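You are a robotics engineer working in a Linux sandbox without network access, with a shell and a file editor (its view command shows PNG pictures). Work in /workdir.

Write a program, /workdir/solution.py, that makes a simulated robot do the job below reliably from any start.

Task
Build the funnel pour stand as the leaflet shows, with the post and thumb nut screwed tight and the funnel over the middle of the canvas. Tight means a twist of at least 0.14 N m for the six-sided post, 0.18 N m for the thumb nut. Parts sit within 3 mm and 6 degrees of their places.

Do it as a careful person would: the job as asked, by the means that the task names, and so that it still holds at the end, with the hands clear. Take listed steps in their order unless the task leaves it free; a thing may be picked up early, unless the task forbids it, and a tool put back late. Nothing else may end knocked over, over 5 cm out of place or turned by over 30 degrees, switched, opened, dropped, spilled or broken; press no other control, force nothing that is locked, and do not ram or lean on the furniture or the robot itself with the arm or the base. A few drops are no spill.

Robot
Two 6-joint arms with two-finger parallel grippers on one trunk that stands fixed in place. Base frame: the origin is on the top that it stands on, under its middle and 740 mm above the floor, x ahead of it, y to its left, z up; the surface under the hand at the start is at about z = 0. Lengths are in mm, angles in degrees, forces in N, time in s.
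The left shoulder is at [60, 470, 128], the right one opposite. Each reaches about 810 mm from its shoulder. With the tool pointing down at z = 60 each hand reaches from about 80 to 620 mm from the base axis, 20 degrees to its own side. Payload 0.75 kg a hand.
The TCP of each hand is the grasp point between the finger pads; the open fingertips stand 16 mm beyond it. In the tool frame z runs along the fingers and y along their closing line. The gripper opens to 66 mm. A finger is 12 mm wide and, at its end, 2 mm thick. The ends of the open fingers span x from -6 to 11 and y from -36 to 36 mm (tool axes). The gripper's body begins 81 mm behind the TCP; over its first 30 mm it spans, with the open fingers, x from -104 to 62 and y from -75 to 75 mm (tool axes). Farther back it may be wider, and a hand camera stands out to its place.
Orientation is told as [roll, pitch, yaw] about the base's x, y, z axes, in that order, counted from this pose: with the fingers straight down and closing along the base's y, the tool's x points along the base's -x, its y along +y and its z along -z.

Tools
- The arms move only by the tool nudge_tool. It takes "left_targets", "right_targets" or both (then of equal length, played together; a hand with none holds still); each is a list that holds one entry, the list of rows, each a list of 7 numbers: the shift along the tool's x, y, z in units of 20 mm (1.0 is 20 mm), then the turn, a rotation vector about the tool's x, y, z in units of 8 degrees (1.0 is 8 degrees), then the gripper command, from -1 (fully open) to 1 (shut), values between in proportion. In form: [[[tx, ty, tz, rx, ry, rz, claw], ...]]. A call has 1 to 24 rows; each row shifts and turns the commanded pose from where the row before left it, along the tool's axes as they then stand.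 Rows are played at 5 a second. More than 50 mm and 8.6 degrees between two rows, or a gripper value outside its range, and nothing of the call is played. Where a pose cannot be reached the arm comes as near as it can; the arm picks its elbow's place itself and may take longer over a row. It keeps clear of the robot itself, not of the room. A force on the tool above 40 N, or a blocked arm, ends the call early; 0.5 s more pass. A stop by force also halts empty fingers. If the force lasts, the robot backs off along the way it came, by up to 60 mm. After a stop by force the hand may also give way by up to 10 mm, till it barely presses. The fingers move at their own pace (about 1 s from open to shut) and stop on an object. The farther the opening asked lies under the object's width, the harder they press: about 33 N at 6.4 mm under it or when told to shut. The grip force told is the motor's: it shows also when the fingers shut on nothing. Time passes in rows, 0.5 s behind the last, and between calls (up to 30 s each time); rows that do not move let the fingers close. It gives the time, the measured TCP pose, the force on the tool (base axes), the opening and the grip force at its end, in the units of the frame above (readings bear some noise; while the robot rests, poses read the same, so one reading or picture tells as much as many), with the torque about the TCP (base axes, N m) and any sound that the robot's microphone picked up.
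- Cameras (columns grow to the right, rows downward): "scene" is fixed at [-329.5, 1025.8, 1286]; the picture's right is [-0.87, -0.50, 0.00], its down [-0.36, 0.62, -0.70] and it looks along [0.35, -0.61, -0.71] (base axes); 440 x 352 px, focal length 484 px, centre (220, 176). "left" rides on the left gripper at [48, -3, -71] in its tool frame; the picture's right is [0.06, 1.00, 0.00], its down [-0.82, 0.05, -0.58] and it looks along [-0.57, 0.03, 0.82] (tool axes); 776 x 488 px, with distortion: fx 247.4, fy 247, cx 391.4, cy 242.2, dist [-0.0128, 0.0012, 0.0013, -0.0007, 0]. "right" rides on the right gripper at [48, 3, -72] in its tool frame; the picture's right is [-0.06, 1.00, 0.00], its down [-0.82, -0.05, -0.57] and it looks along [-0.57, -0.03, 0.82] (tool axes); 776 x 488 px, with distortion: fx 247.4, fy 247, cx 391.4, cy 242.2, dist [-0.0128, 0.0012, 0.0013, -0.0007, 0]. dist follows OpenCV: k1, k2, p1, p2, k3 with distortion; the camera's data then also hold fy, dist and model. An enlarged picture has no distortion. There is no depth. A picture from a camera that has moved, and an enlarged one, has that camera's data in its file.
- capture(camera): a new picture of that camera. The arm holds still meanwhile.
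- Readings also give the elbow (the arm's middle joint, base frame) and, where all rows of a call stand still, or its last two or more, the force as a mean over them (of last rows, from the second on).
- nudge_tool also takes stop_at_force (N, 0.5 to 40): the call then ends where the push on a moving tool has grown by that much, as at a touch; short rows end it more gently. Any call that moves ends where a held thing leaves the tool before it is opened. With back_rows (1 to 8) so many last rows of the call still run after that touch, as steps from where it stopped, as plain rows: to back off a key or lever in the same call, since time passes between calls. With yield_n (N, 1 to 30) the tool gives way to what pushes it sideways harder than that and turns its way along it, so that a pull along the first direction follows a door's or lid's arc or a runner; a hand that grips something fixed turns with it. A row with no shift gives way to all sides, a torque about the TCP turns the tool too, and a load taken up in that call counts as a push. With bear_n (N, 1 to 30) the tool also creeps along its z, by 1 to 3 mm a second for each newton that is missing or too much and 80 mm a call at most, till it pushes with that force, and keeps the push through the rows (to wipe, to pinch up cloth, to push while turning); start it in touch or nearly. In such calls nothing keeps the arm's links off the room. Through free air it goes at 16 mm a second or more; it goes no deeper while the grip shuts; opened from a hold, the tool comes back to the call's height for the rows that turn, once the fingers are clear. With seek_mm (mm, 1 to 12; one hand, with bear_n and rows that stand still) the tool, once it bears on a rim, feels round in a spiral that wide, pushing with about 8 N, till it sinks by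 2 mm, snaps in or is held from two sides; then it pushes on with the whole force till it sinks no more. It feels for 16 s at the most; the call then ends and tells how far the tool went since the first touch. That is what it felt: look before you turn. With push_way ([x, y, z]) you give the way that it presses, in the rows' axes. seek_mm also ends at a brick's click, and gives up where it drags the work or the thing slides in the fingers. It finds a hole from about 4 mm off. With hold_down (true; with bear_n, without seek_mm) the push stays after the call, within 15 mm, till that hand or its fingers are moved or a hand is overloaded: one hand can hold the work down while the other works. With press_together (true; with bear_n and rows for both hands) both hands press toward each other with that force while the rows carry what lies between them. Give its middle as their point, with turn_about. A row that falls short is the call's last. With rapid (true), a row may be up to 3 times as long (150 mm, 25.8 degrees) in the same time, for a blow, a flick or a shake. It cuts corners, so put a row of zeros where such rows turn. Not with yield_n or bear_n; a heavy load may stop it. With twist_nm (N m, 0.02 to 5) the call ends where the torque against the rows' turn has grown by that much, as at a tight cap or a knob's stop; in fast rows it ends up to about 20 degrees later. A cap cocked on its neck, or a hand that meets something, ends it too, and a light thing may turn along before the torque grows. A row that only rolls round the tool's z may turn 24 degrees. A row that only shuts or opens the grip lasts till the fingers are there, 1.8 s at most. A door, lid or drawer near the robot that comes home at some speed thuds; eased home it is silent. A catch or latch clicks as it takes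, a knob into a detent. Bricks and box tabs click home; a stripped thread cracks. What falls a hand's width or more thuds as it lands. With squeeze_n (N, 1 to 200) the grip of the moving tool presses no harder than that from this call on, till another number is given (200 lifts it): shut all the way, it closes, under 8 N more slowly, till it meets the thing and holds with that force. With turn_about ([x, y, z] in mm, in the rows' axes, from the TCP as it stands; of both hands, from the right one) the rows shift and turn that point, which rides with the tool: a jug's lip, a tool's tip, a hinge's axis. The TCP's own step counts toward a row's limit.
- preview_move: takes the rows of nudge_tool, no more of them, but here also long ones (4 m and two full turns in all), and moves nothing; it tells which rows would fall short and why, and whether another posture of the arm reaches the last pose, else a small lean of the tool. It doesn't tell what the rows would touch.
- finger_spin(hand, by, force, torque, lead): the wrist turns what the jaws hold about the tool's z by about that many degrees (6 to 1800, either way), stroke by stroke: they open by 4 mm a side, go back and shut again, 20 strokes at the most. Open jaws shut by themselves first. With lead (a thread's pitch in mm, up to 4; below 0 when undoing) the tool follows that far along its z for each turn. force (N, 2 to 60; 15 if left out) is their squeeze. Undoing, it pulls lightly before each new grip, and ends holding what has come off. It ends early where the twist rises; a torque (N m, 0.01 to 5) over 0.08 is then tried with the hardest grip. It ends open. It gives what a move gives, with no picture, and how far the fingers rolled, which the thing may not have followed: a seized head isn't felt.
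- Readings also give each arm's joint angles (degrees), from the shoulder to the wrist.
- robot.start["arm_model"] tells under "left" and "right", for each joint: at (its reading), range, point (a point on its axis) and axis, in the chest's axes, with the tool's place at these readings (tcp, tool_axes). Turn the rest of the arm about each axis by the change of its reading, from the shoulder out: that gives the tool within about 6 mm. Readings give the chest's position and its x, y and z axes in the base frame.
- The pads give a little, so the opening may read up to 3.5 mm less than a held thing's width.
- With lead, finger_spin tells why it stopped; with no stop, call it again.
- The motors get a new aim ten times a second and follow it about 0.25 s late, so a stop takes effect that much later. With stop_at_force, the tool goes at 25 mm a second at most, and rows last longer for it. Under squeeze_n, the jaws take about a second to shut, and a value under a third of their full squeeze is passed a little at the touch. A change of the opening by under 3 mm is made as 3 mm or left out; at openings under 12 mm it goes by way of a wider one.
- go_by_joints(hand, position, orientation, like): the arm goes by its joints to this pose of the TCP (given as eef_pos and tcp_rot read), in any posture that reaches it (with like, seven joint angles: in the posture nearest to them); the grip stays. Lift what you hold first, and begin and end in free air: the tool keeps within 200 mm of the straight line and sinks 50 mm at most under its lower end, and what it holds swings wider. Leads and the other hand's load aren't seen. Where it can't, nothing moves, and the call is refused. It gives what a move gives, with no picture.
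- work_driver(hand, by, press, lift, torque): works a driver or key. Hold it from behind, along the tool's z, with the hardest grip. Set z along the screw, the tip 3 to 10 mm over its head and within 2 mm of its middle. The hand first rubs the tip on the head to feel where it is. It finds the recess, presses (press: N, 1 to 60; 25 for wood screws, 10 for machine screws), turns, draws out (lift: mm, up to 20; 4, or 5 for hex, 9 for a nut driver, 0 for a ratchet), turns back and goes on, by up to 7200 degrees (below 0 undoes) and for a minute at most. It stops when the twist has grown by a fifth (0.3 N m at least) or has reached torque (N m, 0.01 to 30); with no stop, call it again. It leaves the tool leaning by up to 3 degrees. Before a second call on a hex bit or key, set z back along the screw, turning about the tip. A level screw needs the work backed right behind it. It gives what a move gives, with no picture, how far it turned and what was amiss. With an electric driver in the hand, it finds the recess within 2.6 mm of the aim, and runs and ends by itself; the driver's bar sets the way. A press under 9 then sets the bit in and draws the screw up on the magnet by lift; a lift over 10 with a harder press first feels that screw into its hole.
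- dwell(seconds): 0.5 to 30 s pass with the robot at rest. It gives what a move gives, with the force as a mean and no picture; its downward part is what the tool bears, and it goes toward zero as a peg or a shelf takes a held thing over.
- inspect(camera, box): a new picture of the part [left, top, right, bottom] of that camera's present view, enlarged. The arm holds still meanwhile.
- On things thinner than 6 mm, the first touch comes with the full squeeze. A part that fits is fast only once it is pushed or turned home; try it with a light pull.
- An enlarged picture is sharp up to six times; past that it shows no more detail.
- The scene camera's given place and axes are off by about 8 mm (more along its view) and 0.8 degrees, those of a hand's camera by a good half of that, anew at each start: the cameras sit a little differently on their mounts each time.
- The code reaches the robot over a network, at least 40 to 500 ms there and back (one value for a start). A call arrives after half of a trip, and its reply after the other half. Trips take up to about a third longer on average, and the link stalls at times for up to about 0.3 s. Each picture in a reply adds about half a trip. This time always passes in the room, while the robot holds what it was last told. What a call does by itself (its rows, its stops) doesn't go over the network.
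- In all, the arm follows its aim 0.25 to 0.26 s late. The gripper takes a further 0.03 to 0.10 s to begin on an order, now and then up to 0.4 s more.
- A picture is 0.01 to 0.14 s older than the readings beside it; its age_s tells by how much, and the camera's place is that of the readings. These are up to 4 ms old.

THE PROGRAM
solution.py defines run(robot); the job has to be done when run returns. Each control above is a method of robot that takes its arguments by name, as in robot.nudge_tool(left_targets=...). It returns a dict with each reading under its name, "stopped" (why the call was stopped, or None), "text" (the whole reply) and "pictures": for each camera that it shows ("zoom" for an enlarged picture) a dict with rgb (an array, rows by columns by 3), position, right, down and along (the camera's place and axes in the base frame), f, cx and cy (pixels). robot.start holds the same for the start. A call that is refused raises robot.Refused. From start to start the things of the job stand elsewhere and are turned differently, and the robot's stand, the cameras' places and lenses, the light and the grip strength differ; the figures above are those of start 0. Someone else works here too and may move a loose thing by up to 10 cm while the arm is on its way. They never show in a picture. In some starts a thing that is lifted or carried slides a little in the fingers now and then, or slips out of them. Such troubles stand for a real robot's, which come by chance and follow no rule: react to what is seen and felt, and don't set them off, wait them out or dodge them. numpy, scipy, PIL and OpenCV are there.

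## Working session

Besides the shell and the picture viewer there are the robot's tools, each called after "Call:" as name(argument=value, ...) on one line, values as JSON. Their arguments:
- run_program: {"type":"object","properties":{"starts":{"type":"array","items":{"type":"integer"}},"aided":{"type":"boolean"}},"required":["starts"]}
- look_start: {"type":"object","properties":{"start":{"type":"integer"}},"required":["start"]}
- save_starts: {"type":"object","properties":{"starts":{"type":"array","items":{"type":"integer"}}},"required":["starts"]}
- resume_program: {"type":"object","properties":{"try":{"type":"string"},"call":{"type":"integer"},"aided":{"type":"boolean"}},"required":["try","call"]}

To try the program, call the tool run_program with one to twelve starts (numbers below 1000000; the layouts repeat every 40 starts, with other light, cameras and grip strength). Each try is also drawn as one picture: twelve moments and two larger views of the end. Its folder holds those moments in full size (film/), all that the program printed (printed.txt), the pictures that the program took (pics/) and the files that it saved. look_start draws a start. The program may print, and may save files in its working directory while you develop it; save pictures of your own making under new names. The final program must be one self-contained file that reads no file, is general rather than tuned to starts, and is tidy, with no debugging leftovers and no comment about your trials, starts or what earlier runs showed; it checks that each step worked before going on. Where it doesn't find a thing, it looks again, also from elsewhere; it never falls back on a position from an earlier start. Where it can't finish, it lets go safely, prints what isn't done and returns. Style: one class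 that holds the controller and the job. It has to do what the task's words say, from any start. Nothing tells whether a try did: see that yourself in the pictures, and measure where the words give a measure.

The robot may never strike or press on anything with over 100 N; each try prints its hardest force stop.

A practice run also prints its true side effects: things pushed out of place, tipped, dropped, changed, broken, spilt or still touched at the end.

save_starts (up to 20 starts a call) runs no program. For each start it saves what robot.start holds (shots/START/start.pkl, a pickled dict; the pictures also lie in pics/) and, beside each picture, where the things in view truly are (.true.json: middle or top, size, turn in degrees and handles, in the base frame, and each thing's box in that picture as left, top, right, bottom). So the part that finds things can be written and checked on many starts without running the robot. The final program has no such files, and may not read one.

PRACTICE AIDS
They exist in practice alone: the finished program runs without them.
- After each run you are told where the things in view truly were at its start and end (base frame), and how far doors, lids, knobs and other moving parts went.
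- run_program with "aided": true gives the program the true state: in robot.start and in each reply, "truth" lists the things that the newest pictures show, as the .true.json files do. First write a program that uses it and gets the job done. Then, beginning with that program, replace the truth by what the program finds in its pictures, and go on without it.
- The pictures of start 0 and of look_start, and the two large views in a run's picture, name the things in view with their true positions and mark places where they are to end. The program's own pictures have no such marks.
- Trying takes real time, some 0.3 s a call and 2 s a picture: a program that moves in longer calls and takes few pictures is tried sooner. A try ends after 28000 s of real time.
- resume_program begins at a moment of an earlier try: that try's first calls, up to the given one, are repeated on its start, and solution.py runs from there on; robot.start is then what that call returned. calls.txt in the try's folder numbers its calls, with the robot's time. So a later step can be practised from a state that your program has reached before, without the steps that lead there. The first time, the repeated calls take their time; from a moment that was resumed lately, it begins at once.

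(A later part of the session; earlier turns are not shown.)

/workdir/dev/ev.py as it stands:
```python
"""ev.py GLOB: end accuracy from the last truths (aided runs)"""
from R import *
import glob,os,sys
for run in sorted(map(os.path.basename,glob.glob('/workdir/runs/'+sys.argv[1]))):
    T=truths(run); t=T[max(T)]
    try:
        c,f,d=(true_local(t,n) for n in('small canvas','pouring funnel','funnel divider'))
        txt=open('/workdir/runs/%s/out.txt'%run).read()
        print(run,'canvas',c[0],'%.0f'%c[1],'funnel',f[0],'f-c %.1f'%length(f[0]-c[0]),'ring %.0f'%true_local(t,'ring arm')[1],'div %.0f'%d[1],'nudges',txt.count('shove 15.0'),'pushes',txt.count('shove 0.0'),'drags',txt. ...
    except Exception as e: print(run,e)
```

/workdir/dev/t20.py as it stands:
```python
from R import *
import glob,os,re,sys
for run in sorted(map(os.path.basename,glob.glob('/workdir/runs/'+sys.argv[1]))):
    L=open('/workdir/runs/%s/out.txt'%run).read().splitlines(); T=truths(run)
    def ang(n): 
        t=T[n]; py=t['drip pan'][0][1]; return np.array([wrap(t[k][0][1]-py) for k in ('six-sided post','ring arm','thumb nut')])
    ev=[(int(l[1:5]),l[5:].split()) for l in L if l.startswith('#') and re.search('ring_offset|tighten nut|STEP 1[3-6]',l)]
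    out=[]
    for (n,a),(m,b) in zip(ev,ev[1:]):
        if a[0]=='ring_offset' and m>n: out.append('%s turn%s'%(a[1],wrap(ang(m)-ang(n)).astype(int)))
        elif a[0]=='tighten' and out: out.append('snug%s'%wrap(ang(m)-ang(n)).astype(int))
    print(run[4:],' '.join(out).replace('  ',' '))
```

Call:
run_program(starts=[72,74,75,77,78,88], aided=true)

```text
start 72: the program ran to its end; ended at 1662 s after 881 calls; force stops 0; side effects: none; picture: runs/041_start72/film.png
truly, at the start (base frame, mm): drip pan middle [296.0, -38.0, 11.0], turned 171.0 degrees; canvas riser middle [206.0, 138.0, 21.0], turned 105.0 degrees; canvas riser middle [381.0, 267.0, 21.0], turned -125.0 degrees; canvas riser middle [347.0, 141.0, 21.0], turned 75.0 degrees; canvas riser middle [405.0, 138.0, 21.0], turned 90.0 degrees; small canvas middle [275.0, 225.0, 49.0], turned -90.0 degrees; spacer sleeve middle [210.0, -203.0, 31.0], turned -78.0 degrees; ring arm middle [285.0, -350.0, 16.0], turned -90.0 degrees; pouring funnel middle [390.0, -245.0, 49.0], turned 90.0 degrees; funnel divider middle [247.0, -261.0, 28.0], turned -150.0 degrees; six-sided post middle [405.0, -385.0, 82.0], turned 90.0 degrees; thumb nut middle [153.0, -313.0, 8.0], turned -108.0 degrees; funnel board middle [315.0, -305.0, 31.0], turned -90.0 degrees; funnel stand leaflet middle [584.0, -25.0, 133.0], turned -89.0 degrees; riser board middle [315.0, 225.0, 21.0], turned -90.0 degrees; red painting t-shirt middle [256.0, -579.0, 35.0], its own corners (two of the hem, then the upper outer ends) [[196.0, -603.0, 1.0], [247.0, -556.0, 1.0], [362.0, -590.0, 1.0], [280.0, -618.0, 1.0]], the middle of its top edge [272.0, -600.0, 77.0], 17% lying open
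truly, at the end (base frame, mm): drip pan middle [261.0, -10.0, 11.0], turned 175.0 degrees; canvas riser middle [207.0, 55.0, 23.0], turned 178.0 degrees; canvas riser middle [321.0, -27.0, 23.0], turned 95.0 degrees; canvas riser middle [327.0, 45.0, 23.0], turned 59.0 degrees; canvas riser middle [201.0, -17.0, 23.0], turned 177.0 degrees; small canvas middle [263.0, 14.0, 46.0], turned 175.0 degrees; spacer sleeve middle [255.0, -90.0, 101.0], turned 122.0 degrees; ring arm middle [259.0, -30.0, 136.0], turned 176.0 degrees; pouring funnel middle [262.0, 14.0, 121.0], turned -145.0 degrees; funnel divider middle [262.0, 14.0, 158.0], turned 85.0 degrees; six-sided post middle [255.0, -90.0, 84.0], turned -35.0 degrees; thumb nut middle [255.0, -90.0, 154.0], turned 124.0 degrees; funnel board middle [312.0, -306.0, 31.0], turned -91.0 degrees; yellow towel middle [285.0, 486.0, 22.0], its own corners [[229.0, 530.0, 1.0], [191.0, 446.0, 28.0], [217.0, 419.0, 1.0], [425.0, 424.0, 3.0]], 28% lying open; riser board middle [315.0, 224.0, 21.0], turned -90.0 degrees; red painting t-shirt middle [256.0, -579.0, 35.0], its own corners (two of the hem, then the upper outer ends) [[196.0, -603.0, 1.0], [247.0, -556.0, 1.0], [362.0, -590.0, 1.0], [280.0, -618.0, 1.0]], the middle of its top edge [272.0, -600.0, 77.0], 17% lying open
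The stand is built.

start 74: the program ran to its end; ended at 1672 s after 881 calls; force stops 0; side effects: none; picture: runs/041_start74/film.png
truly, at the start (base frame, mm): drip pan middle [355.0, 10.0, 11.0], turned -90.0 degrees; canvas riser middle [432.0, 369.0, 21.0], turned -138.0 degrees; canvas riser middle [455.0, 304.0, 21.0], turned 90.0 degrees; canvas riser middle [282.0, 157.0, 19.0], turned 52.0 degrees; canvas riser middle [376.0, 174.0, 21.0], turned -171.0 degrees; small canvas middle [325.0, 275.0, 49.0], turned -90.0 degrees; spacer sleeve middle [487.0, -284.0, 31.0], turned -43.0 degrees; ring arm middle [335.0, -300.0, 16.0], turned -90.0 degrees; pouring funnel middle [278.0, -157.0, 43.0], turned 92.0 degrees; funnel divider middle [352.0, -152.0, 28.0], turned 109.0 degrees; six-sided post middle [455.0, -335.0, 82.0], turned 90.0 degrees; thumb nut middle [230.0, -215.0, 8.0], turned 91.0 degrees; riser board middle [365.0, 275.0, 21.0], turned -90.0 degrees; funnel board middle [365.0, -255.0, 31.0], turned -90.0 degrees; funnel stand leaflet middle [639.0, 35.0, 133.0], turned -90.0 degrees; red painting t-shirt middle [306.0, -529.0, 35.0], its own corners (two of the hem, then the upper outer ends) [[247.0, -553.0, 1.0], [297.0, -506.0, 1.0], [412.0, -539.0, 1.0], [331.0, -568.0, 1.0]], the middle of its top edge [322.0, -550.0, 77.0], 17% lying open
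truly, at the end (base frame, mm): drip pan middle [209.0, -22.0, 11.0], turned -97.0 degrees; canvas riser middle [213.0, -83.0, 23.0], turned 46.0 degrees; canvas riser middle [227.0, 36.0, 23.0], turned 163.0 degrees; canvas riser middle [156.0, 45.0, 23.0], turned -118.0 degrees; canvas riser middle [142.0, -74.0, 23.0], turned 12.0 degrees; small canvas middle [185.0, -19.0, 46.0], turned 83.0 degrees; spacer sleeve middle [289.0, -32.0, 101.0], turned 136.0 degrees; ring arm middle [229.0, -24.0, 136.0], turned -98.0 degrees; pouring funnel middle [184.0, -18.0, 121.0], turned 35.0 degrees; funnel divider middle [184.0, -17.0, 159.0], turned 173.0 degrees; six-sided post middle [288.0, -32.0, 84.0], turned 157.0 degrees; thumb nut middle [288.0, -32.0, 154.0], turned -126.0 degrees; riser board middle [365.0, 275.0, 21.0], turned -90.0 degrees; red painting t-shirt middle [306.0, -529.0, 35.0], its own corners (two of the hem, then the upper outer ends) [[247.0, -553.0, 1.0], [297.0, -506.0, 1.0], [412.0, -539.0, 1.0], [331.0, -568.0, 1.0]], the middle of its top edge [322.0, -550.0, 77.0], 17% lying open; funnel board middle [364.0, -256.0, 31.0], turned -90.0 degrees; yellow towel middle [335.0, 536.0, 22.0], its own corners [[279.0, 581.0, 1.0], [241.0, 496.0, 28.0], [267.0, 469.0, 1.0], [474.0, 474.0, 3.0]], 28% lying open
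The stand is built.

start 75: the program ran to its end; ended at 1853 s after 1014 calls; force stops 0; side effects: none; picture: runs/041_start75/film.png
truly, at the start (base frame, mm): drip pan middle [360.0, 29.0, 11.0], turned -90.0 degrees; canvas riser middle [405.0, 362.0, 21.0], turned 90.0 degrees; canvas riser middle [415.0, 182.0, 21.0], turned -33.0 degrees; canvas riser middle [351.0, 206.0, 21.0], turned 88.0 degrees; canvas riser middle [292.0, 182.0, 21.0], turned 55.0 degrees; small canvas middle [275.0, 275.0, 49.0], turned -90.0 degrees; spacer sleeve middle [247.0, -239.0, 31.0], turned 134.0 degrees; ring arm middle [283.0, -310.0, 16.0], turned -91.0 degrees; pouring funnel middle [391.0, -207.0, 49.0], turned 89.0 degrees; funnel divider middle [297.0, -143.0, 25.0], turned -140.0 degrees; six-sided post middle [403.0, -348.0, 82.0], turned 89.0 degrees; thumb nut middle [198.0, -199.0, 14.0], turned -149.0 degrees; funnel board middle [315.0, -265.0, 31.0], turned -91.0 degrees; riser board middle [315.0, 275.0, 21.0], turned -90.0 degrees; funnel stand leaflet middle [591.0, 36.0, 133.0], turned -91.0 degrees; red painting t-shirt middle [256.0, -529.0, 35.0], its own corners (two of the hem, then the upper outer ends) [[196.0, -553.0, 1.0], [247.0, -506.0, 1.0], [362.0, -540.0, 1.0], [280.0, -568.0, 1.0]], the middle of its top edge [272.0, -550.0, 77.0], 17% lying open
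truly, at the end (base frame, mm): drip pan middle [182.0, -7.0, 11.0], turned -91.0 degrees; canvas riser middle [194.0, 54.0, 23.0], turned 49.0 degrees; canvas riser middle [192.0, -67.0, 23.0], turned 48.0 degrees; canvas riser middle [122.0, 54.0, 23.0], turned -167.0 degrees; canvas riser middle [120.0, -66.0, 23.0], turned -138.0 degrees; small canvas middle [157.0, -5.0, 46.0], turned 89.0 degrees; spacer sleeve middle [262.0, -8.0, 101.0], turned -100.0 degrees; ring arm middle [202.0, -7.0, 136.0], turned -91.0 degrees; pouring funnel middle [157.0, -6.0, 121.0], turned -106.0 degrees; funnel divider middle [158.0, -6.0, 158.0], turned -91.0 degrees; six-sided post middle [262.0, -8.0, 84.0], turned -150.0 degrees; thumb nut middle [262.0, -8.0, 154.0], turned 37.0 degrees; riser board middle [315.0, 275.0, 21.0], turned -90.0 degrees; red painting t-shirt middle [256.0, -529.0, 35.0], its own corners (two of the hem, then the upper outer ends) [[196.0, -553.0, 1.0], [247.0, -506.0, 1.0], [362.0, -540.0, 1.0], [280.0, -568.0, 1.0]], the middle of its top edge [272.0, -550.0, 77.0], 17% lying open; funnel board middle [313.0, -266.0, 31.0], turned -92.0 degrees; yellow towel middle [285.0, 536.0, 22.0], its own corners [[229.0, 580.0, 1.0], [191.0, 496.0, 28.0], [217.0, 469.0, 1.0], [425.0, 474.0, 3.0]], 28% lying open
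The stand is built.

start 77: the program ran to its end; ended at 1799 s after 963 calls; force stops 0; side effects: none; picture: runs/041_start77/film.png
truly, at the start (base frame, mm): drip pan middle [347.0, -55.0, 11.0], turned -87.0 degrees; canvas riser middle [448.0, 323.0, 21.0], turned 93.0 degrees; canvas riser middle [432.0, 275.0, 21.0], turned -76.0 degrees; canvas riser middle [429.0, 221.0, 21.0], turned -153.0 degrees; canvas riser middle [399.0, 137.0, 21.0], turned -27.0 degrees; small canvas middle [323.0, 230.0, 49.0], turned -87.0 degrees; spacer sleeve middle [517.0, -236.0, 9.0], turned -98.0 degrees; ring arm middle [324.0, -355.0, 16.0], turned -95.0 degrees; pouring funnel middle [477.0, -339.0, 43.0], turned -141.0 degrees; funnel divider middle [365.0, -277.0, 28.0], turned -119.0 degrees; six-sided post middle [441.0, -402.0, 82.0], turned 85.0 degrees; thumb nut middle [257.0, -278.0, 14.0], turned 99.0 degrees; funnel board middle [359.0, -314.0, 31.0], turned -95.0 degrees; riser board middle [363.0, 232.0, 21.0], turned -87.0 degrees; red painting t-shirt middle [306.0, -579.0, 35.0], its own corners (two of the hem, then the upper outer ends) [[246.0, -603.0, 1.0], [297.0, -556.0, 1.0], [412.0, -590.0, 1.0], [330.0, -618.0, 1.0]], the middle of its top edge [322.0, -600.0, 77.0], 17% lying open; funnel stand leaflet middle [644.0, -43.0, 133.0], turned -91.0 degrees
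truly, at the end (base frame, mm): drip pan middle [223.0, -21.0, 11.0], turned -105.0 degrees; canvas riser middle [218.0, -82.0, 23.0], turned 97.0 degrees; canvas riser middle [149.0, -63.0, 23.0], turned 96.0 degrees; small canvas middle [199.0, -14.0, 46.0], turned -104.0 degrees; spacer sleeve middle [301.0, -43.0, 101.0], turned -114.0 degrees; ring arm middle [242.0, -27.0, 136.0], turned -105.0 degrees; pouring funnel middle [199.0, -14.0, 121.0], turned 130.0 degrees; funnel divider middle [200.0, -15.0, 158.0], turned -107.0 degrees; six-sided post middle [301.0, -42.0, 84.0], turned -90.0 degrees; thumb nut middle [301.0, -42.0, 154.0], turned 173.0 degrees; funnel board middle [356.0, -313.0, 31.0], turned -96.0 degrees; yellow towel middle [335.0, 486.0, 22.0], its own corners [[279.0, 530.0, 1.0], [241.0, 446.0, 28.0], [267.0, 419.0, 1.0], [475.0, 424.0, 3.0]], 28% lying open; riser board middle [363.0, 232.0, 21.0], turned -87.0 degrees; red painting t-shirt middle [306.0, -579.0, 35.0], its own corners (two of the hem, then the upper outer ends) [[246.0, -603.0, 1.0], [297.0, -556.0, 1.0], [412.0, -590.0, 1.0], [330.0, -618.0, 1.0]], the middle of its top edge [322.0, -600.0, 77.0], 17% lying open
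The stand is built.

start 78: the program ran to its end; ended at 1889 s after 893 calls; force stops 0; side effects: none; picture: runs/041_start78/film.png
truly, at the start (base frame, mm): drip pan middle [267.0, 4.0, 11.0], turned 90.0 degrees; canvas riser middle [408.0, 414.0, 12.0], turned -156.0 degrees; canvas riser middle [399.0, 283.0, 21.0], turned 130.0 degrees; canvas riser middle [380.0, 215.0, 21.0], turned -35.0 degrees; canvas riser middle [271.0, 178.0, 21.0], turned -68.0 degrees; small canvas middle [293.0, 280.0, 49.0], turned -90.0 degrees; spacer sleeve middle [472.0, -258.0, 9.0], turned -90.0 degrees; ring arm middle [275.0, -330.0, 16.0], turned -173.0 degrees; pouring funnel middle [437.0, -156.0, 43.0], turned 89.0 degrees; funnel divider middle [297.0, -176.0, 28.0], turned -10.0 degrees; six-sided post middle [405.0, -335.0, 82.0], turned 90.0 degrees; thumb nut middle [145.0, -222.0, 8.0], turned -137.0 degrees; funnel board middle [315.0, -255.0, 31.0], turned -90.0 degrees; riser board middle [333.0, 279.0, 21.0], turned -90.0 degrees; funnel stand leaflet middle [584.0, -38.0, 133.0], turned -90.0 degrees; red painting t-shirt middle [256.0, -529.0, 35.0], its own corners (two of the hem, then the upper outer ends) [[196.0, -553.0, 1.0], [247.0, -506.0, 1.0], [362.0, -540.0, 1.0], [280.0, -568.0, 1.0]], the middle of its top edge [272.0, -550.0, 77.0], 17% lying open
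truly, at the end (base frame, mm): drip pan middle [277.0, 15.0, 11.0], turned 97.0 degrees; canvas riser middle [258.0, 72.0, 23.0], turned -9.0 degrees; canvas riser middle [273.0, -47.0, 23.0], turned -159.0 degrees; canvas riser middle [345.0, -38.0, 23.0], turned 76.0 degrees; small canvas middle [302.0, 18.0, 46.0], turned 98.0 degrees; spacer sleeve middle [197.0, 5.0, 101.0], turned 73.0 degrees; ring arm middle [257.0, 12.0, 136.0], turned 97.0 degrees; pouring funnel middle [301.0, 18.0, 121.0], turned -112.0 degrees; funnel divider middle [302.0, 18.0, 159.0], turned -83.0 degrees; six-sided post middle [197.0, 4.0, 84.0], turned 113.0 degrees; thumb nut middle [197.0, 4.0, 154.0], turned -133.0 degrees; riser board middle [333.0, 279.0, 21.0], turned -90.0 degrees; red painting t-shirt middle [256.0, -529.0, 35.0], its own corners (two of the hem, then the upper outer ends) [[196.0, -553.0, 1.0], [247.0, -506.0, 1.0], [362.0, -540.0, 1.0], [280.0, -568.0, 1.0]], the middle of its top edge [272.0, -550.0, 77.0], 17% lying open; funnel board middle [314.0, -255.0, 31.0], turned -90.0 degrees; yellow towel middle [285.0, 536.0, 22.0], its own corners [[229.0, 580.0, 1.0], [191.0, 496.0, 28.0], [217.0, 469.0, 1.0], [425.0, 474.0, 3.0]], 28% lying open
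The stand is built.

start 88: the program ran to its end; ended at 1666 s after 952 calls; force stops 0; side effects: none; picture: runs/041_start88/film.png
truly, at the start (base frame, mm): drip pan middle [350.0, -27.0, 11.0], turned 177.0 degrees; canvas riser middle [393.0, 316.0, 21.0], turned 93.0 degrees; canvas riser middle [396.0, 258.0, 21.0], turned 93.0 degrees; canvas riser middle [403.0, 164.0, 21.0], turned 40.0 degrees; canvas riser middle [338.0, 122.0, 21.0], turned -16.0 degrees; small canvas middle [268.0, 222.0, 49.0], turned -87.0 degrees; spacer sleeve middle [479.0, -260.0, 9.0], turned 95.0 degrees; ring arm middle [340.0, -384.0, 16.0], turned -2.0 degrees; pouring funnel middle [332.0, -229.0, 43.0], turned 169.0 degrees; funnel divider middle [246.0, -220.0, 28.0], turned -110.0 degrees; six-sided post middle [405.0, -385.0, 82.0], turned 90.0 degrees; thumb nut middle [151.0, -273.0, 8.0], turned -81.0 degrees; riser board middle [308.0, 224.0, 21.0], turned -87.0 degrees; funnel board middle [315.0, -305.0, 31.0], turned -90.0 degrees; funnel stand leaflet middle [595.0, -27.0, 133.0], turned -89.0 degrees; red painting t-shirt middle [256.0, -579.0, 35.0], its own corners (two of the hem, then the upper outer ends) [[197.0, -603.0, 1.0], [247.0, -556.0, 1.0], [362.0, -589.0, 1.0], [281.0, -618.0, 1.0]], the middle of its top edge [272.0, -600.0, 77.0], 17% lying open
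truly, at the end (base frame, mm): drip pan middle [269.0, -21.0, 11.0], turned 180.0 degrees; canvas riser middle [329.0, 39.0, 23.0], turned 107.0 degrees; canvas riser middle [209.0, -32.0, 23.0], turned -47.0 degrees; canvas riser middle [328.0, -32.0, 23.0], turned 170.0 degrees; canvas riser middle [209.0, 39.0, 23.0], turned -33.0 degrees; small canvas middle [269.0, 3.0, 46.0], turned 179.0 degrees; spacer sleeve middle [268.0, -101.0, 101.0], turned -54.0 degrees; ring arm middle [269.0, -42.0, 136.0], turned 179.0 degrees; pouring funnel middle [270.0, 3.0, 121.0], turned 62.0 degrees; funnel divider middle [270.0, 4.0, 158.0], turned 179.0 degrees; six-sided post middle [269.0, -101.0, 84.0], turned 30.0 degrees; thumb nut middle [269.0, -101.0, 154.0], turned 48.0 degrees; funnel board middle [314.0, -305.0, 31.0], turned -90.0 degrees; yellow towel middle [285.0, 486.0, 22.0], its own corners [[229.0, 531.0, 1.0], [191.0, 446.0, 28.0], [217.0, 419.0, 1.0], [424.0, 424.0, 3.0]], 28% lying open; riser board middle [308.0, 224.0, 21.0], turned -87.0 degrees; red painting t-shirt middle [256.0, -579.0, 35.0], its own corners (two of the hem, then the upper outer ends) [[197.0, -603.0, 1.0], [247.0, -556.0, 1.0], [362.0, -589.0, 1.0], [281.0, -618.0, 1.0]], the middle of its top edge [272.0, -600.0, 77.0], 17% lying open
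The stand is built.
```

```bash
cd /workdir/dev; cp -r ../src ../src_041; python3 ev.py '041_*'; python3 t20.py '041_*'; grep -c . ../runs/041_*/out.txt; grep -n "SETBACK\|STOP\|SOUND\|REFUSED" ../runs/041_*/out.txt | grep -v "torque grew" | cut -c1-190; grep -h snug ../runs/041_*/out.txt | cut -c1-100; grep -h END ../runs/041_*/out.txt
```

```text
041_start72 canvas [0.1 0.9] 0 funnel [1.1 1. ] f-c 1.0 ring 1 div 0 nudges 2 pushes 2 drags 1 snug ['0.39', '0.35']
041_start74 canvas [-0.1  0.8] 0 funnel [-0.9 -0.3] f-c 1.4 ring -1 div 0 nudges 1 pushes 1 drags 3 snug ['0.40', '0.36']
041_start75 canvas [-1.6 -0. ] 0 funnel [-0.6 -0. ] f-c 1.0 ring 0 div 0 nudges 3 pushes 5 drags 3 snug ['0.43', '0.34']
041_start77 canvas [-0.5  0. ] 1 funnel [-0.5  0. ] f-c 0.0 ring 0 div -2 nudges 2 pushes 4 drags 2 snug ['0.43', '0.35']
041_start78 canvas [-0.1 -0.2] 1 funnel [0.1 0.8] f-c 1.0 ring 0 div 0 nudges 1 pushes 2 drags 1 snug ['0.52', '0.34']
041_start88 canvas [0. 1.] -1 funnel [-1.  1.] f-c 1.0 ring -1 div -1 nudges 1 pushes 4 drags 1 snug ['0.39', '0.36']
start72 1.12 turn[0 6 0] 7.75 turn[0 1 5] snug[  0  0 -131] 6.86 turn[ 0 -8 -2] -0.74 turn[0 0 0]
start74 6.98 turn[ 0  0 -99] snug[ -1  -2 -117] 5.76 turn[ 0 -7 -2] -0.66 turn[0 0 0]
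start75 8.22 turn[  0  -1 -144] snug[ 1 -1 -25] 6.55 turn[ 0 -5 -3] 1.17 turn[ 0 -2 -1] -0.89 turn[1 1 0] 0.17 turn[0 0 0]
start77 7.80 turn[  0  -1 -149] snug[  0  -1 -133] 6.92 turn[ 0 -6 -3] 1.03 turn[0 0 0] 0.40 turn[0 0 0]
start78 10.42 turn[ 0  0 143] snug[  0  -1 -132] 9.57 turn[ 0 -10 -7] 0.16 turn[0 0 0]
start88 6.46 turn[  0  0 -113] snug[  0  0 -117] 7.61 turn[ 0 -7 -1] 0.02 turn[0 0 0]
../runs/041_start72/out.txt:247
../runs/041_start74/out.txt:242
../runs/041_start75/out.txt:267
../runs/041_start77/out.txt:259
../runs/041_start78/out.txt:246
../runs/041_start88/out.txt:254
../runs/041_start74/out.txt:18:#70       STOP stopped in row 5 (left hand): the arm was blocked; the commanded pose is now the measured 
../runs/041_start74/out.txt:19:#74       STOP stopped in row 5 (left hand): the arm was blocked; the commanded pose is now the measured 
../runs/041_start74/out.txt:20:#78       STOP stopped in row 5 (left hand): the arm was blocked; the commanded pose is now the measured 
../runs/041_start74/out.txt:25:#99       STOP stopped in row 5 (left hand): the arm was blocked; the commanded pose is now the measured 
../runs/041_start74/out.txt:26:#106      STOP stopped in row 5 (left hand): the arm was blocked; the commanded pose is now the measured 
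../runs/041_start75/out.txt:22:#93       STOP stopped in row 5 (left hand): the arm was blocked; the commanded pose is now the measured 
../runs/041_start75/out.txt:154:#608      STOP stopped in row 3 (right hand): it sank and bears again, or is held from two sides; the com ouch: [-0.3, -0.5, -6.8]
../runs/041_start75/out.txt:156:#610      STOP stopped in row 3 (right hand): it sank and bears again, or is held from two sides; the com uch: [-0.1, -0.2, -31.9]
../runs/041_start77/out.txt:18:#76       STOP stopped in row 5 (right hand): the arm was blocked; the commanded pose is now the measured
../runs/041_start77/out.txt:153:#594      STOP stopped in row 3 (left hand): it sank and bears again, or is held from two sides; the comm ouch: [0.1, -1.3, -48.1]
../runs/041_start88/out.txt:151:#591      STOP stopped in row 3 (right hand): it sank and bears again, or is held from two sides; the com ouch: [-3.9, 2.5, -14.3]
../runs/041_start88/out.txt:153:#593      STOP stopped in row 3 (right hand): it sank and bears again, or is held from two sides; the com ouch: [0.0, -3.5, -24.5]
#428    snug True q5 128 T 0.39 F[-1.9 -4.  -0.2] gap 20.4 
#725    snug True q5 3 T 0.35 F[ 0.6  0.5 -0.3] gap 26.9 
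#485    snug True q5 116 T 0.40 F[ 0.7 -1.  -0.2] gap 20.4 
#730    snug True q5 -14 T 0.36 F[1.8 5.  1.6] gap 26.8 
#558    snug True q5 129 T 0.43 F[ 5.9 10.1  3.8] gap 20.2 
#814    snug True q5 3 T 0.34 F[2.7 2.7 2.7] gap 26.9 
#505    snug True q5 128 T 0.43 F[-0.6 -2.3  0.8] gap 20.4 
#791    snug True q5 4 T 0.35 F[3.  4.3 3.7] gap 26.9 
#465    snug True q5 115 T 0.52 F[1.  1.  0.5] gap 20.3 
#746    snug True q5 44 T 0.34 F[ -1.6 -10.    0.8] gap 26.9 
#495    snug True q5 118 T 0.39 F[0.6 0.  1.9] gap 20.3 
#790    snug True q5 -12 T 0.36 F[ 0.  -1.  -0.1] gap 27.0 
#881  END t=1662 cpu=154 mem=345
#881  END t=1672 cpu=154 mem=372
#1014 END t=1853 cpu=172 mem=343
#963  END t=1798 cpu=193 mem=333
#893  END t=1888 cpu=205 mem=334
#952  END t=1666 cpu=164 mem=348
```

View /workdir/runs/041_start77/film.png

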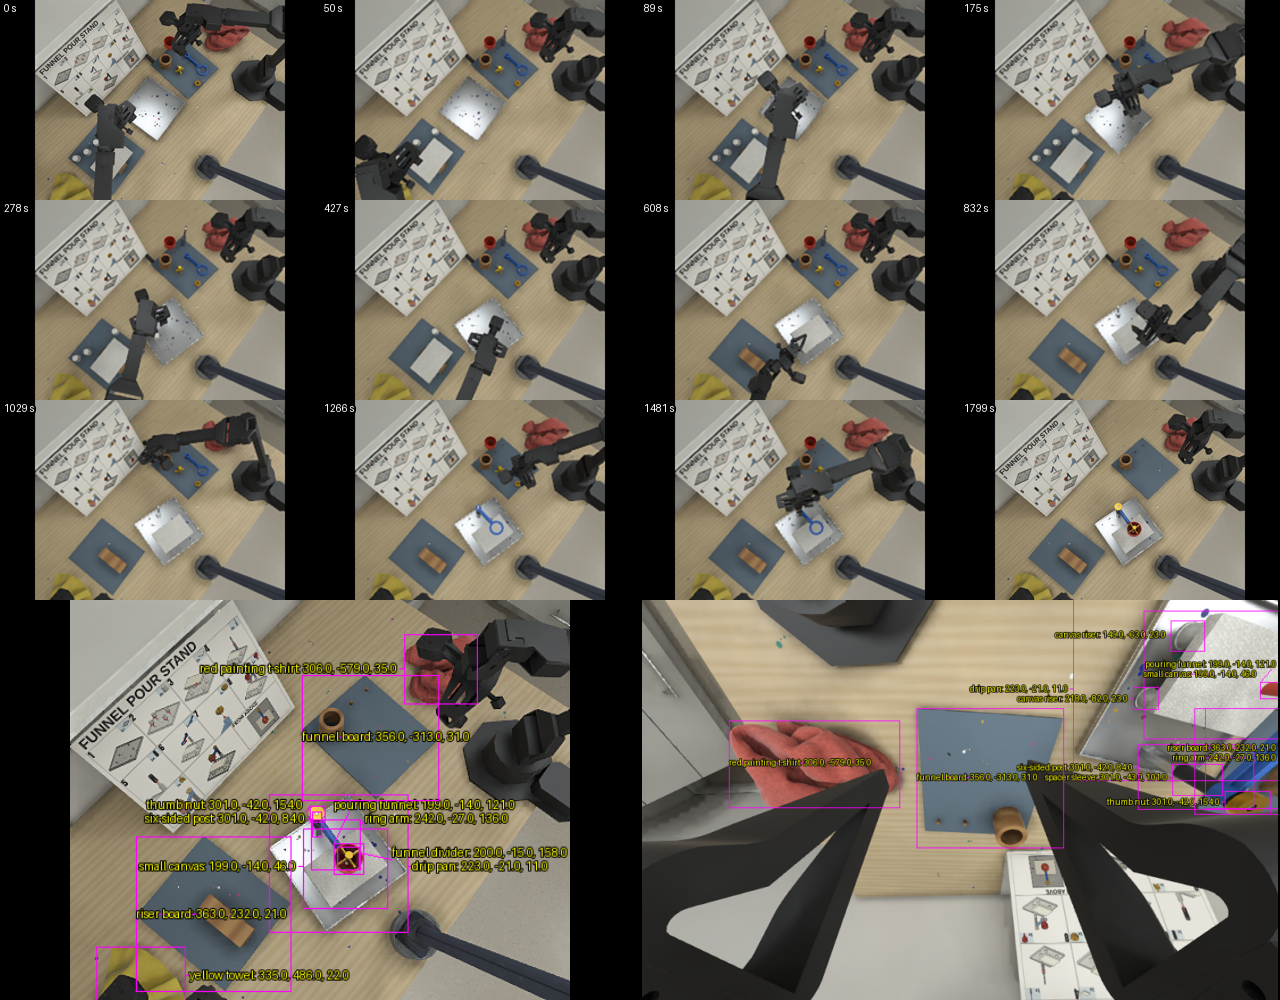

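```bash
cd /workdir/dev; grep -c "was blocked" ../runs/03[359]_*/out.txt ../runs/041*/out.txt | tr '\n' ' ' | sed 's/..\/runs\///g; s/\/out.txt//g'; echo; sed -n 14,36p ../runs/041_start74/out.txt | cut -c1-170; cat c.py; python3 c.py 041_start74 62 82 left
```

```text
033_start44:0 033_start45:0 033_start46:0 033_start47:0 033_start48:0 033_start49:0 033_start50:0 033_start51:0 035_start54:0 035_start55:0 035_start56:0 035_start57:0 035_start59:0 035_start60:0 035_start61:0 035_start62:0 039_start68:0 039_start69:0 039_start70:2 039_start71:4 039_start72:3 039_start73:1 041_start72:0 041_start74:5 041_start75:1 041_start77:1 041_start78:0 041_start88:0 
#57   STEP 2
#57   place_pan
#57     plan_pan_place [197.4  -5.5   0. ] t0 h-100 
#57     shove 200.0 3.0
#70       STOP stopped in row 5 (left hand): the arm was blocked; the commanded pose is now the measured 
#74       STOP stopped in row 5 (left hand): the arm was blocked; the commanded pose is now the measured 
#78       STOP stopped in row 5 (left hand): the arm was blocked; the commanded pose is now the measured 
#78     = left from [243.8  -9.3  26. ] lean 0>-90 by [-90.2   1.8   0. ] got [-64.6   6.8   0. ] 
#85     track_pan True [288.4  13.6  -0. ] t0 h-92 0.64/0.87 
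#85     plan_pan_place [198.4 -18.4  -0. ] t0 h-92 
#85     shove 200.0 3.0
#99       STOP stopped in row 5 (left hand): the arm was blocked; the commanded pose is now the measured 
#106      STOP stopped in row 5 (left hand): the arm was blocked; the commanded pose is now the measured 
#108    = left from [398.4  49.6  25.6] lean 0>-134 by [-84.8 -30.2   0. ] got [-74.3 -22.3   0. ] 
#116    track_pan True [215.  -10.1   0.1] t0 h-90 0.69/0.93 
#116    plan_pan_place [200.  -14.1   0.1] t0 h-95 
#116    shove 200.0 3.0
#130    = right from [323.5 -20.9  25.7] lean 0>-167 by [-16.4 -13.4   0. ] got [-10.3 -19.    0. ] 
#138    track_pan True [206.4 -18.5   0. ] t0 h-96 0.72/0.90 
#138    plan_pan_place [206.4 -18.5   0. ] t0 h-96 
#138  STEP 3
#138  install riser
#147    find riser [452.3 305.9   6.2] t1 h-93 0.81/0.81 
import sys,numpy as np
from R import *
run,lo,hi,h=sys.argv[1],int(sys.argv[2]),int(sys.argv[3]),sys.argv[4]
for n,name,kw,r in read_calls(run):
    if lo<=n<=hi and h+'_eef_pos' in r:
        rows=np.array(kw.get(h+'_targets',[[[0]*7]])[0])
        print(n,name[:5],len(rows),'d',(read_pose(r,h)[:3,:3]@rows[:,:3].sum(0)*20),'pos',np.array(r[h+'_eef_pos']),'yaw',r[h+'_tcp_rot'][2],'F',np.array(r[h+'_contact_force']),'T',100*np.array(r[h+'_wrist_torque']),'gap',r[h+'_finger_gap'],r['stopped'] or '')
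62 nudge 5 d [ -0.1   0.4 -21.5] pos [245.5 -16.5  26.4] yaw -88.7 F [ 0.4 -1.7  5. ] T [26.  6.  0.] gap 24.0 
63 nudge 3 d [-0.1  1.  -3.2] pos [245.7 -16.   25.4] yaw -88.7 F [ 3.7 -7.9 12.1] T [37.  6.  4.] gap 23.6 
64 nudge 2 d [0. 0. 0.] pos [245.4 -16.1  25.5] yaw -88.7 F [ 2.2 -5.1 11.1] T [53. 29.  1.] gap 4.0 
65 nudge 5 d [-22.1  -4.3  18.5] pos [244.1 -14.1  26.1] yaw -88.9 F [ 15.5 -23.6  -6.2] T [ 15.  35. -13.] gap 4.0 
66 nudge 5 d [-22.5  -1.   -0.4] pos [239.7  -9.4  26.2] yaw -89.8 F [ 20.3 -20.9  -6.9] T [-20.  25. -33.] gap 4.0 
67 nudge 5 d [-22.4  -1.4  -0.6] pos [229.8  -6.   26.3] yaw -90.5 F [ 20.6 -16.3  -7.3] T [ -9.   2. -39.] gap 4.0 
68 nudge 5 d [-22.5  -2.3  -0.7] pos [216.2  -6.2  26.7] yaw -90.6 F [ 20.6 -12.2   0.8] T [ 32. -11. -26.] gap 4.0 
69 nudge 5 d [-22.5  -2.6  -0.7] pos [196.6  -8.5  27.3] yaw -90.8 F [ 19.1  -5.3 -10. ] T [-12. -20. -26.] gap 4.0 
70 nudge 5 d [-21.5  -2.5  -1.1] pos [181.3  -9.6  27.2] yaw -91.0 F [-3.3  9.  -3.4] T [-25.  -7.   0.] gap 4.0 stopped in row 5 (left hand): the arm was blocked; the commanded pose is now the measured one
71 nudge 5 d [-22.3  -5.9   6.6] pos [181.3  -9.7  27.4] yaw -91.2 F [  8.2 -12.5  -2. ] T [37. 26. 20.] gap 4.0 
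72 nudge 5 d [-21.5  -2.3  -7.1] pos [181.2  -9.8  27.5] yaw -91.4 F [ 13.  -13.6   2.3] T [28. 27. 35.] gap 4.0 
73 nudge 5 d [-21.5  -1.1  -8.6] pos [181.   -9.9  27.7] yaw -91.7 F [14.7  7.8  2.4] T [-52.  -1.  32.] gap 4.0 
74 nudge 5 d [-20.8  -3.7  -1.7] pos [180.5  -9.5  27.3] yaw -91.4 F [-1.1  6.6 -2.6] T [-17.  -1.   1.] gap 4.0 stopped in row 5 (left hand): the arm was blocked; the commanded pose is now the measured one
75 nudge 5 d [-22.4  -2.4  -6.9] pos [180.5  -9.7  27.4] yaw -91.4 F [6.2 1.5 6.1] T [18.  2. 15.] gap 4.0 
76 nudge 5 d [-20.5  -4.1  -0.7] pos [180.5  -9.8  27.5] yaw -91.5 F [11.4 -0.8  5.3] T [-8. 19. 32.] gap 4.0 
77 nudge 5 d [-20.5  -4.   -0.5] pos [180.6  -9.9  27.7] yaw -91.7 F [18.5 -5.7  5.5] T [21. 23. 35.] gap 4.0 
78 nudge 5 d [-20.5  -3.8  -1.7] pos [180.5  -9.5  27.3] yaw -91.4 F [-1.9  8.  -3.7] T [-24.   5.   3.] gap 4.0 stopped in row 5 (left hand): the arm was blocked; the commanded pose is now the measured one
79 nudge 2 d [ 0. -0.  0.] pos [180.5  -9.5  27.3] yaw -91.3 F [-1.1  9.7 -2.7] T [-38.   4.   5.] gap 4.0 
80 nudge 2 d [0. 0. 0.] pos [180.5  -9.5  27.4] yaw -91.7 F [-2.   4.1 -1.5] T [-23.   0.  -1.] gap 65.6 
81 nudge 7 d [-0.3 -3.  56.6] pos [180.6  -9.1  72.4] yaw -91.5 F [ 0.9 -2.8 -7.1] T [-22. -16.  -3.] gap 65.6 
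82 nudge 8 d [113.3  76.5 124.8] pos [294.4  53.5 205.3] yaw -88.1 F [ 3.  -4.8 -4.6] T [-17. -20.   3.] gap 65.6 
```

```bash
cd /workdir/dev; sed -n 140,160p ../runs/041_start88/out.txt | cut -c1-190; sed -n 144,160p ../runs/041_start75/out.txt | cut -c1-190; sed -n 144,158p ../runs/041_start77/out.txt | cut -c1-190;  sed -n '/STEP 10/,/STEP 11/p' ../runs/041_start72/out.txt | cut -c1-190
```

```text
#554    find sleeve [ 550.1 -346.3    9.2] t90 h91 0.56/0.59 
#562    find sleeve [ 551.5 -346.1    8.6] t90 h91 0.69/0.65 
#562    on_seat False [-286.   241.8  -67.1] 
#562    plan_move right 11.4 pick [ 513.5 -347.1   19. ] lean 30>2 place [259.2 -96.1 114.1] lean 60>-31  
#567    confirm [ 549.1 -345.9    9.3] t91 h11 0.92 
#573    take_hold sleeve in tool [25.8 -0.4 27.9] h179 F[-6.7 -1.   2.8] gap 17.9 
#574    insert right sleeve
#580      measure_grip in tool [26.3  0.4 27.7] axis [-85.4   0.5 -52. ] h179 0.92 
#580      track_pan False [268.5 -21.1  -0.7] t0 h179 0.00/0.00 
#580      track_base [ 269.4 -102.3    8.1] t0 h-61 0.53 
#590      feel_down False foot [ 0.6  0.4 84.3] 
#591      STOP stopped in row 3 (right hand): it sank and bears again, or is held from two sides; the com ouch: [-3.9, 2.5, -14.3]
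#591      feel_down True foot [ 0.9 -0.1 70.3] 
#593      STOP stopped in row 3 (right hand): it sank and bears again, or is held from two sides; the com ouch: [0.0, -3.5, -24.5]
#593      feel_down True foot [ 1.1  2.  45.4] 
#597      lower True miss [-3.1  1.3  1.1] F[-0.6  3.8  9. ] gap 17.9 
#609    track_pan True [269.1 -20.6   0.2] t0 h179 0.64/0.94 
#609    find sleeve [ 267.6 -101.1   76.8] t0 h-34 0.78/0.92 
#609    on_seat True [ 2.   0.4 -0.6] 
#609  STEP 10
#609  install ring arm
#578    find sleeve [ 247.6 -236.     6.7] t0 h40 0.80/0.56 
#578    on_seat False [233.4 -16.4 -67.5] 
#578    plan_move right 0.1 pick [ 247.5 -235.7   42.7] lean 8>-57 place [262.8  -3.6 111.2] lean 8>62  (5s)
#582    confirm [ 248.4 -237.     6.8] t0 h-56 0.93 
#587    take_hold sleeve in tool [ 4.8 -0.6 35.2] h-180 F[-0.7  0.5  3.9] gap 18.9 
#588    insert right sleeve
#593      measure_grip in tool [ 5.1  0.7 35.9] axis [-13.2  -0.3 -99.1] h-177 0.83 
#593      track_pan True [181.6  -4.4  -0.9] t0 h-90 0.65/0.86 
#593      track_base [262.1  -4.3   6.6] t0 h-60 0.69 
#604      feel_down True foot [ 0.1 -1.1 78.6] 
#608      STOP stopped in row 3 (right hand): it sank and bears again, or is held from two sides; the com ouch: [-0.3, -0.5, -6.8]
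#608      feel_down True foot [ 0.1  0.2 41.1] 
#610      STOP stopped in row 3 (right hand): it sank and bears again, or is held from two sides; the com uch: [-0.1, -0.2, -31.9]
#610      feel_down True foot [0.  0.4 2.8] 
#611      lower True miss [-0.3  0.2  2.8] F[-2.5 -6.3  8.1] gap 17.9 
#622    track_pan True [181.1  -4.6  -0.2] t0 h-90 0.68/0.81 
#622    find sleeve [260.8  -4.9  77. ] t0 h38 0.74/0.70 
#557    on_seat False [ 31.9 147.8 -67.8] 
#557    plan_move left 6.0 pick [ 443.4 -146.5   17.3] lean 45>111 place [294.  -35.1 115.9] lean 45>-90  (4s)
#562    confirm [ 447.7 -156.6   10.4] t90 h122 0.92 
#569    take_hold sleeve in tool [21.  -1.6 30.7] h-180 F[-1.5  3.   2.8] gap 17.8 
#570    insert left sleeve
#577      measure_grip in tool [22.1  0.2 32.1] axis [-75.7  -0.  -65.3] h179 0.84 
#577      track_pan True [214.4 -20.7  -0.2] t0 h-105 0.74/0.84 
#577      track_base [292.  -41.4   7.6] t0 h-60 0.53 
#590      feel_down True foot [ 0.2  0.7 78.3] 
#594      STOP stopped in row 3 (left hand): it sank and bears again, or is held from two sides; the comm ouch: [0.1, -1.3, -48.1]
#594      feel_down True foot [-0.  -0.8 -0.2] 
#595      lower True miss [-0.1 -2.6 -0.5] F[-7.1 13.5  3. ] gap 17.8 
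#608    track_pan True [215.  -21.3   1.4] t0 h-105 0.72/0.93 
#608    find sleeve [292.  -42.5  78.2] t1 h-97 0.74/0.91 
#608    on_seat True [ 0.4 -0.6  0.9] 
#493  STEP 10
#493  install ring arm
#501    find ring arm [ 344.7 -352.7    4.5] t1 h179 0.57/0.79 
#501    on_seat False [-266.4  -74.3 -121.6] 
#501    plan_move right 0.0 pick [ 344.9 -352.5   26.2] lean 0>-122 place [255.9 -90.3 147.4] lean 0>-4  
#506    confirm [ 343.1 -352.1    4.9] t1 h179 0.77 
#511    take_hold ring arm in tool [ 0.3 -0.8 21. ] h150 F[-2.7 -0.5  5.4] gap 22.1 
#512    insert right ring arm
#517      measure_grip in tool [ 1.4  0.6 18.9] axis [  -1.2    0.7 -100. ] h150 0.85 
#517      track_pan True [264.  -11.4  -0.6] t0 h175 0.70/0.86 
#517      track_base [257.3 -91.3   7.9] t0 h-65 0.67 
#527      feel_down True foot [ 0.1  0.2 28.7] 
#530      lower True miss [0.  0.5 1.7] F[ 1.6  4.9 13.8] gap 21.4 
#541    track_pan True [264.1 -11.9  -0.4] t1 h175 0.59/0.78 
#541    find ring arm [257.3 -92.2 127.5] t3 h86 0.66/0.67 
#541    on_seat True [-0.6  1.7  1. ] 
#545  track_pan True [263.8 -11.8  -1. ] t0 h175 0.68/0.83 
#545  gauge ring arm [-0.9  0.  -3.1 -6.6] 0.81 
#545  ring_offset 1.12 
#545  shove 15.0
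#556  = left from [263.8  12.5 132.2] lean 0>-99 by [-12.6  -0.    0. ] got [-12.6  -0.4   0. ] 
#564  track_pan True [264.5 -12.3  -1.1] t0 h175 0.71/0.88 
#564  gauge ring arm [-0.8 -0.2 -3.4 -0.1] 0.76 
#564  ring_offset 7.75 
#564  STEP 11
```

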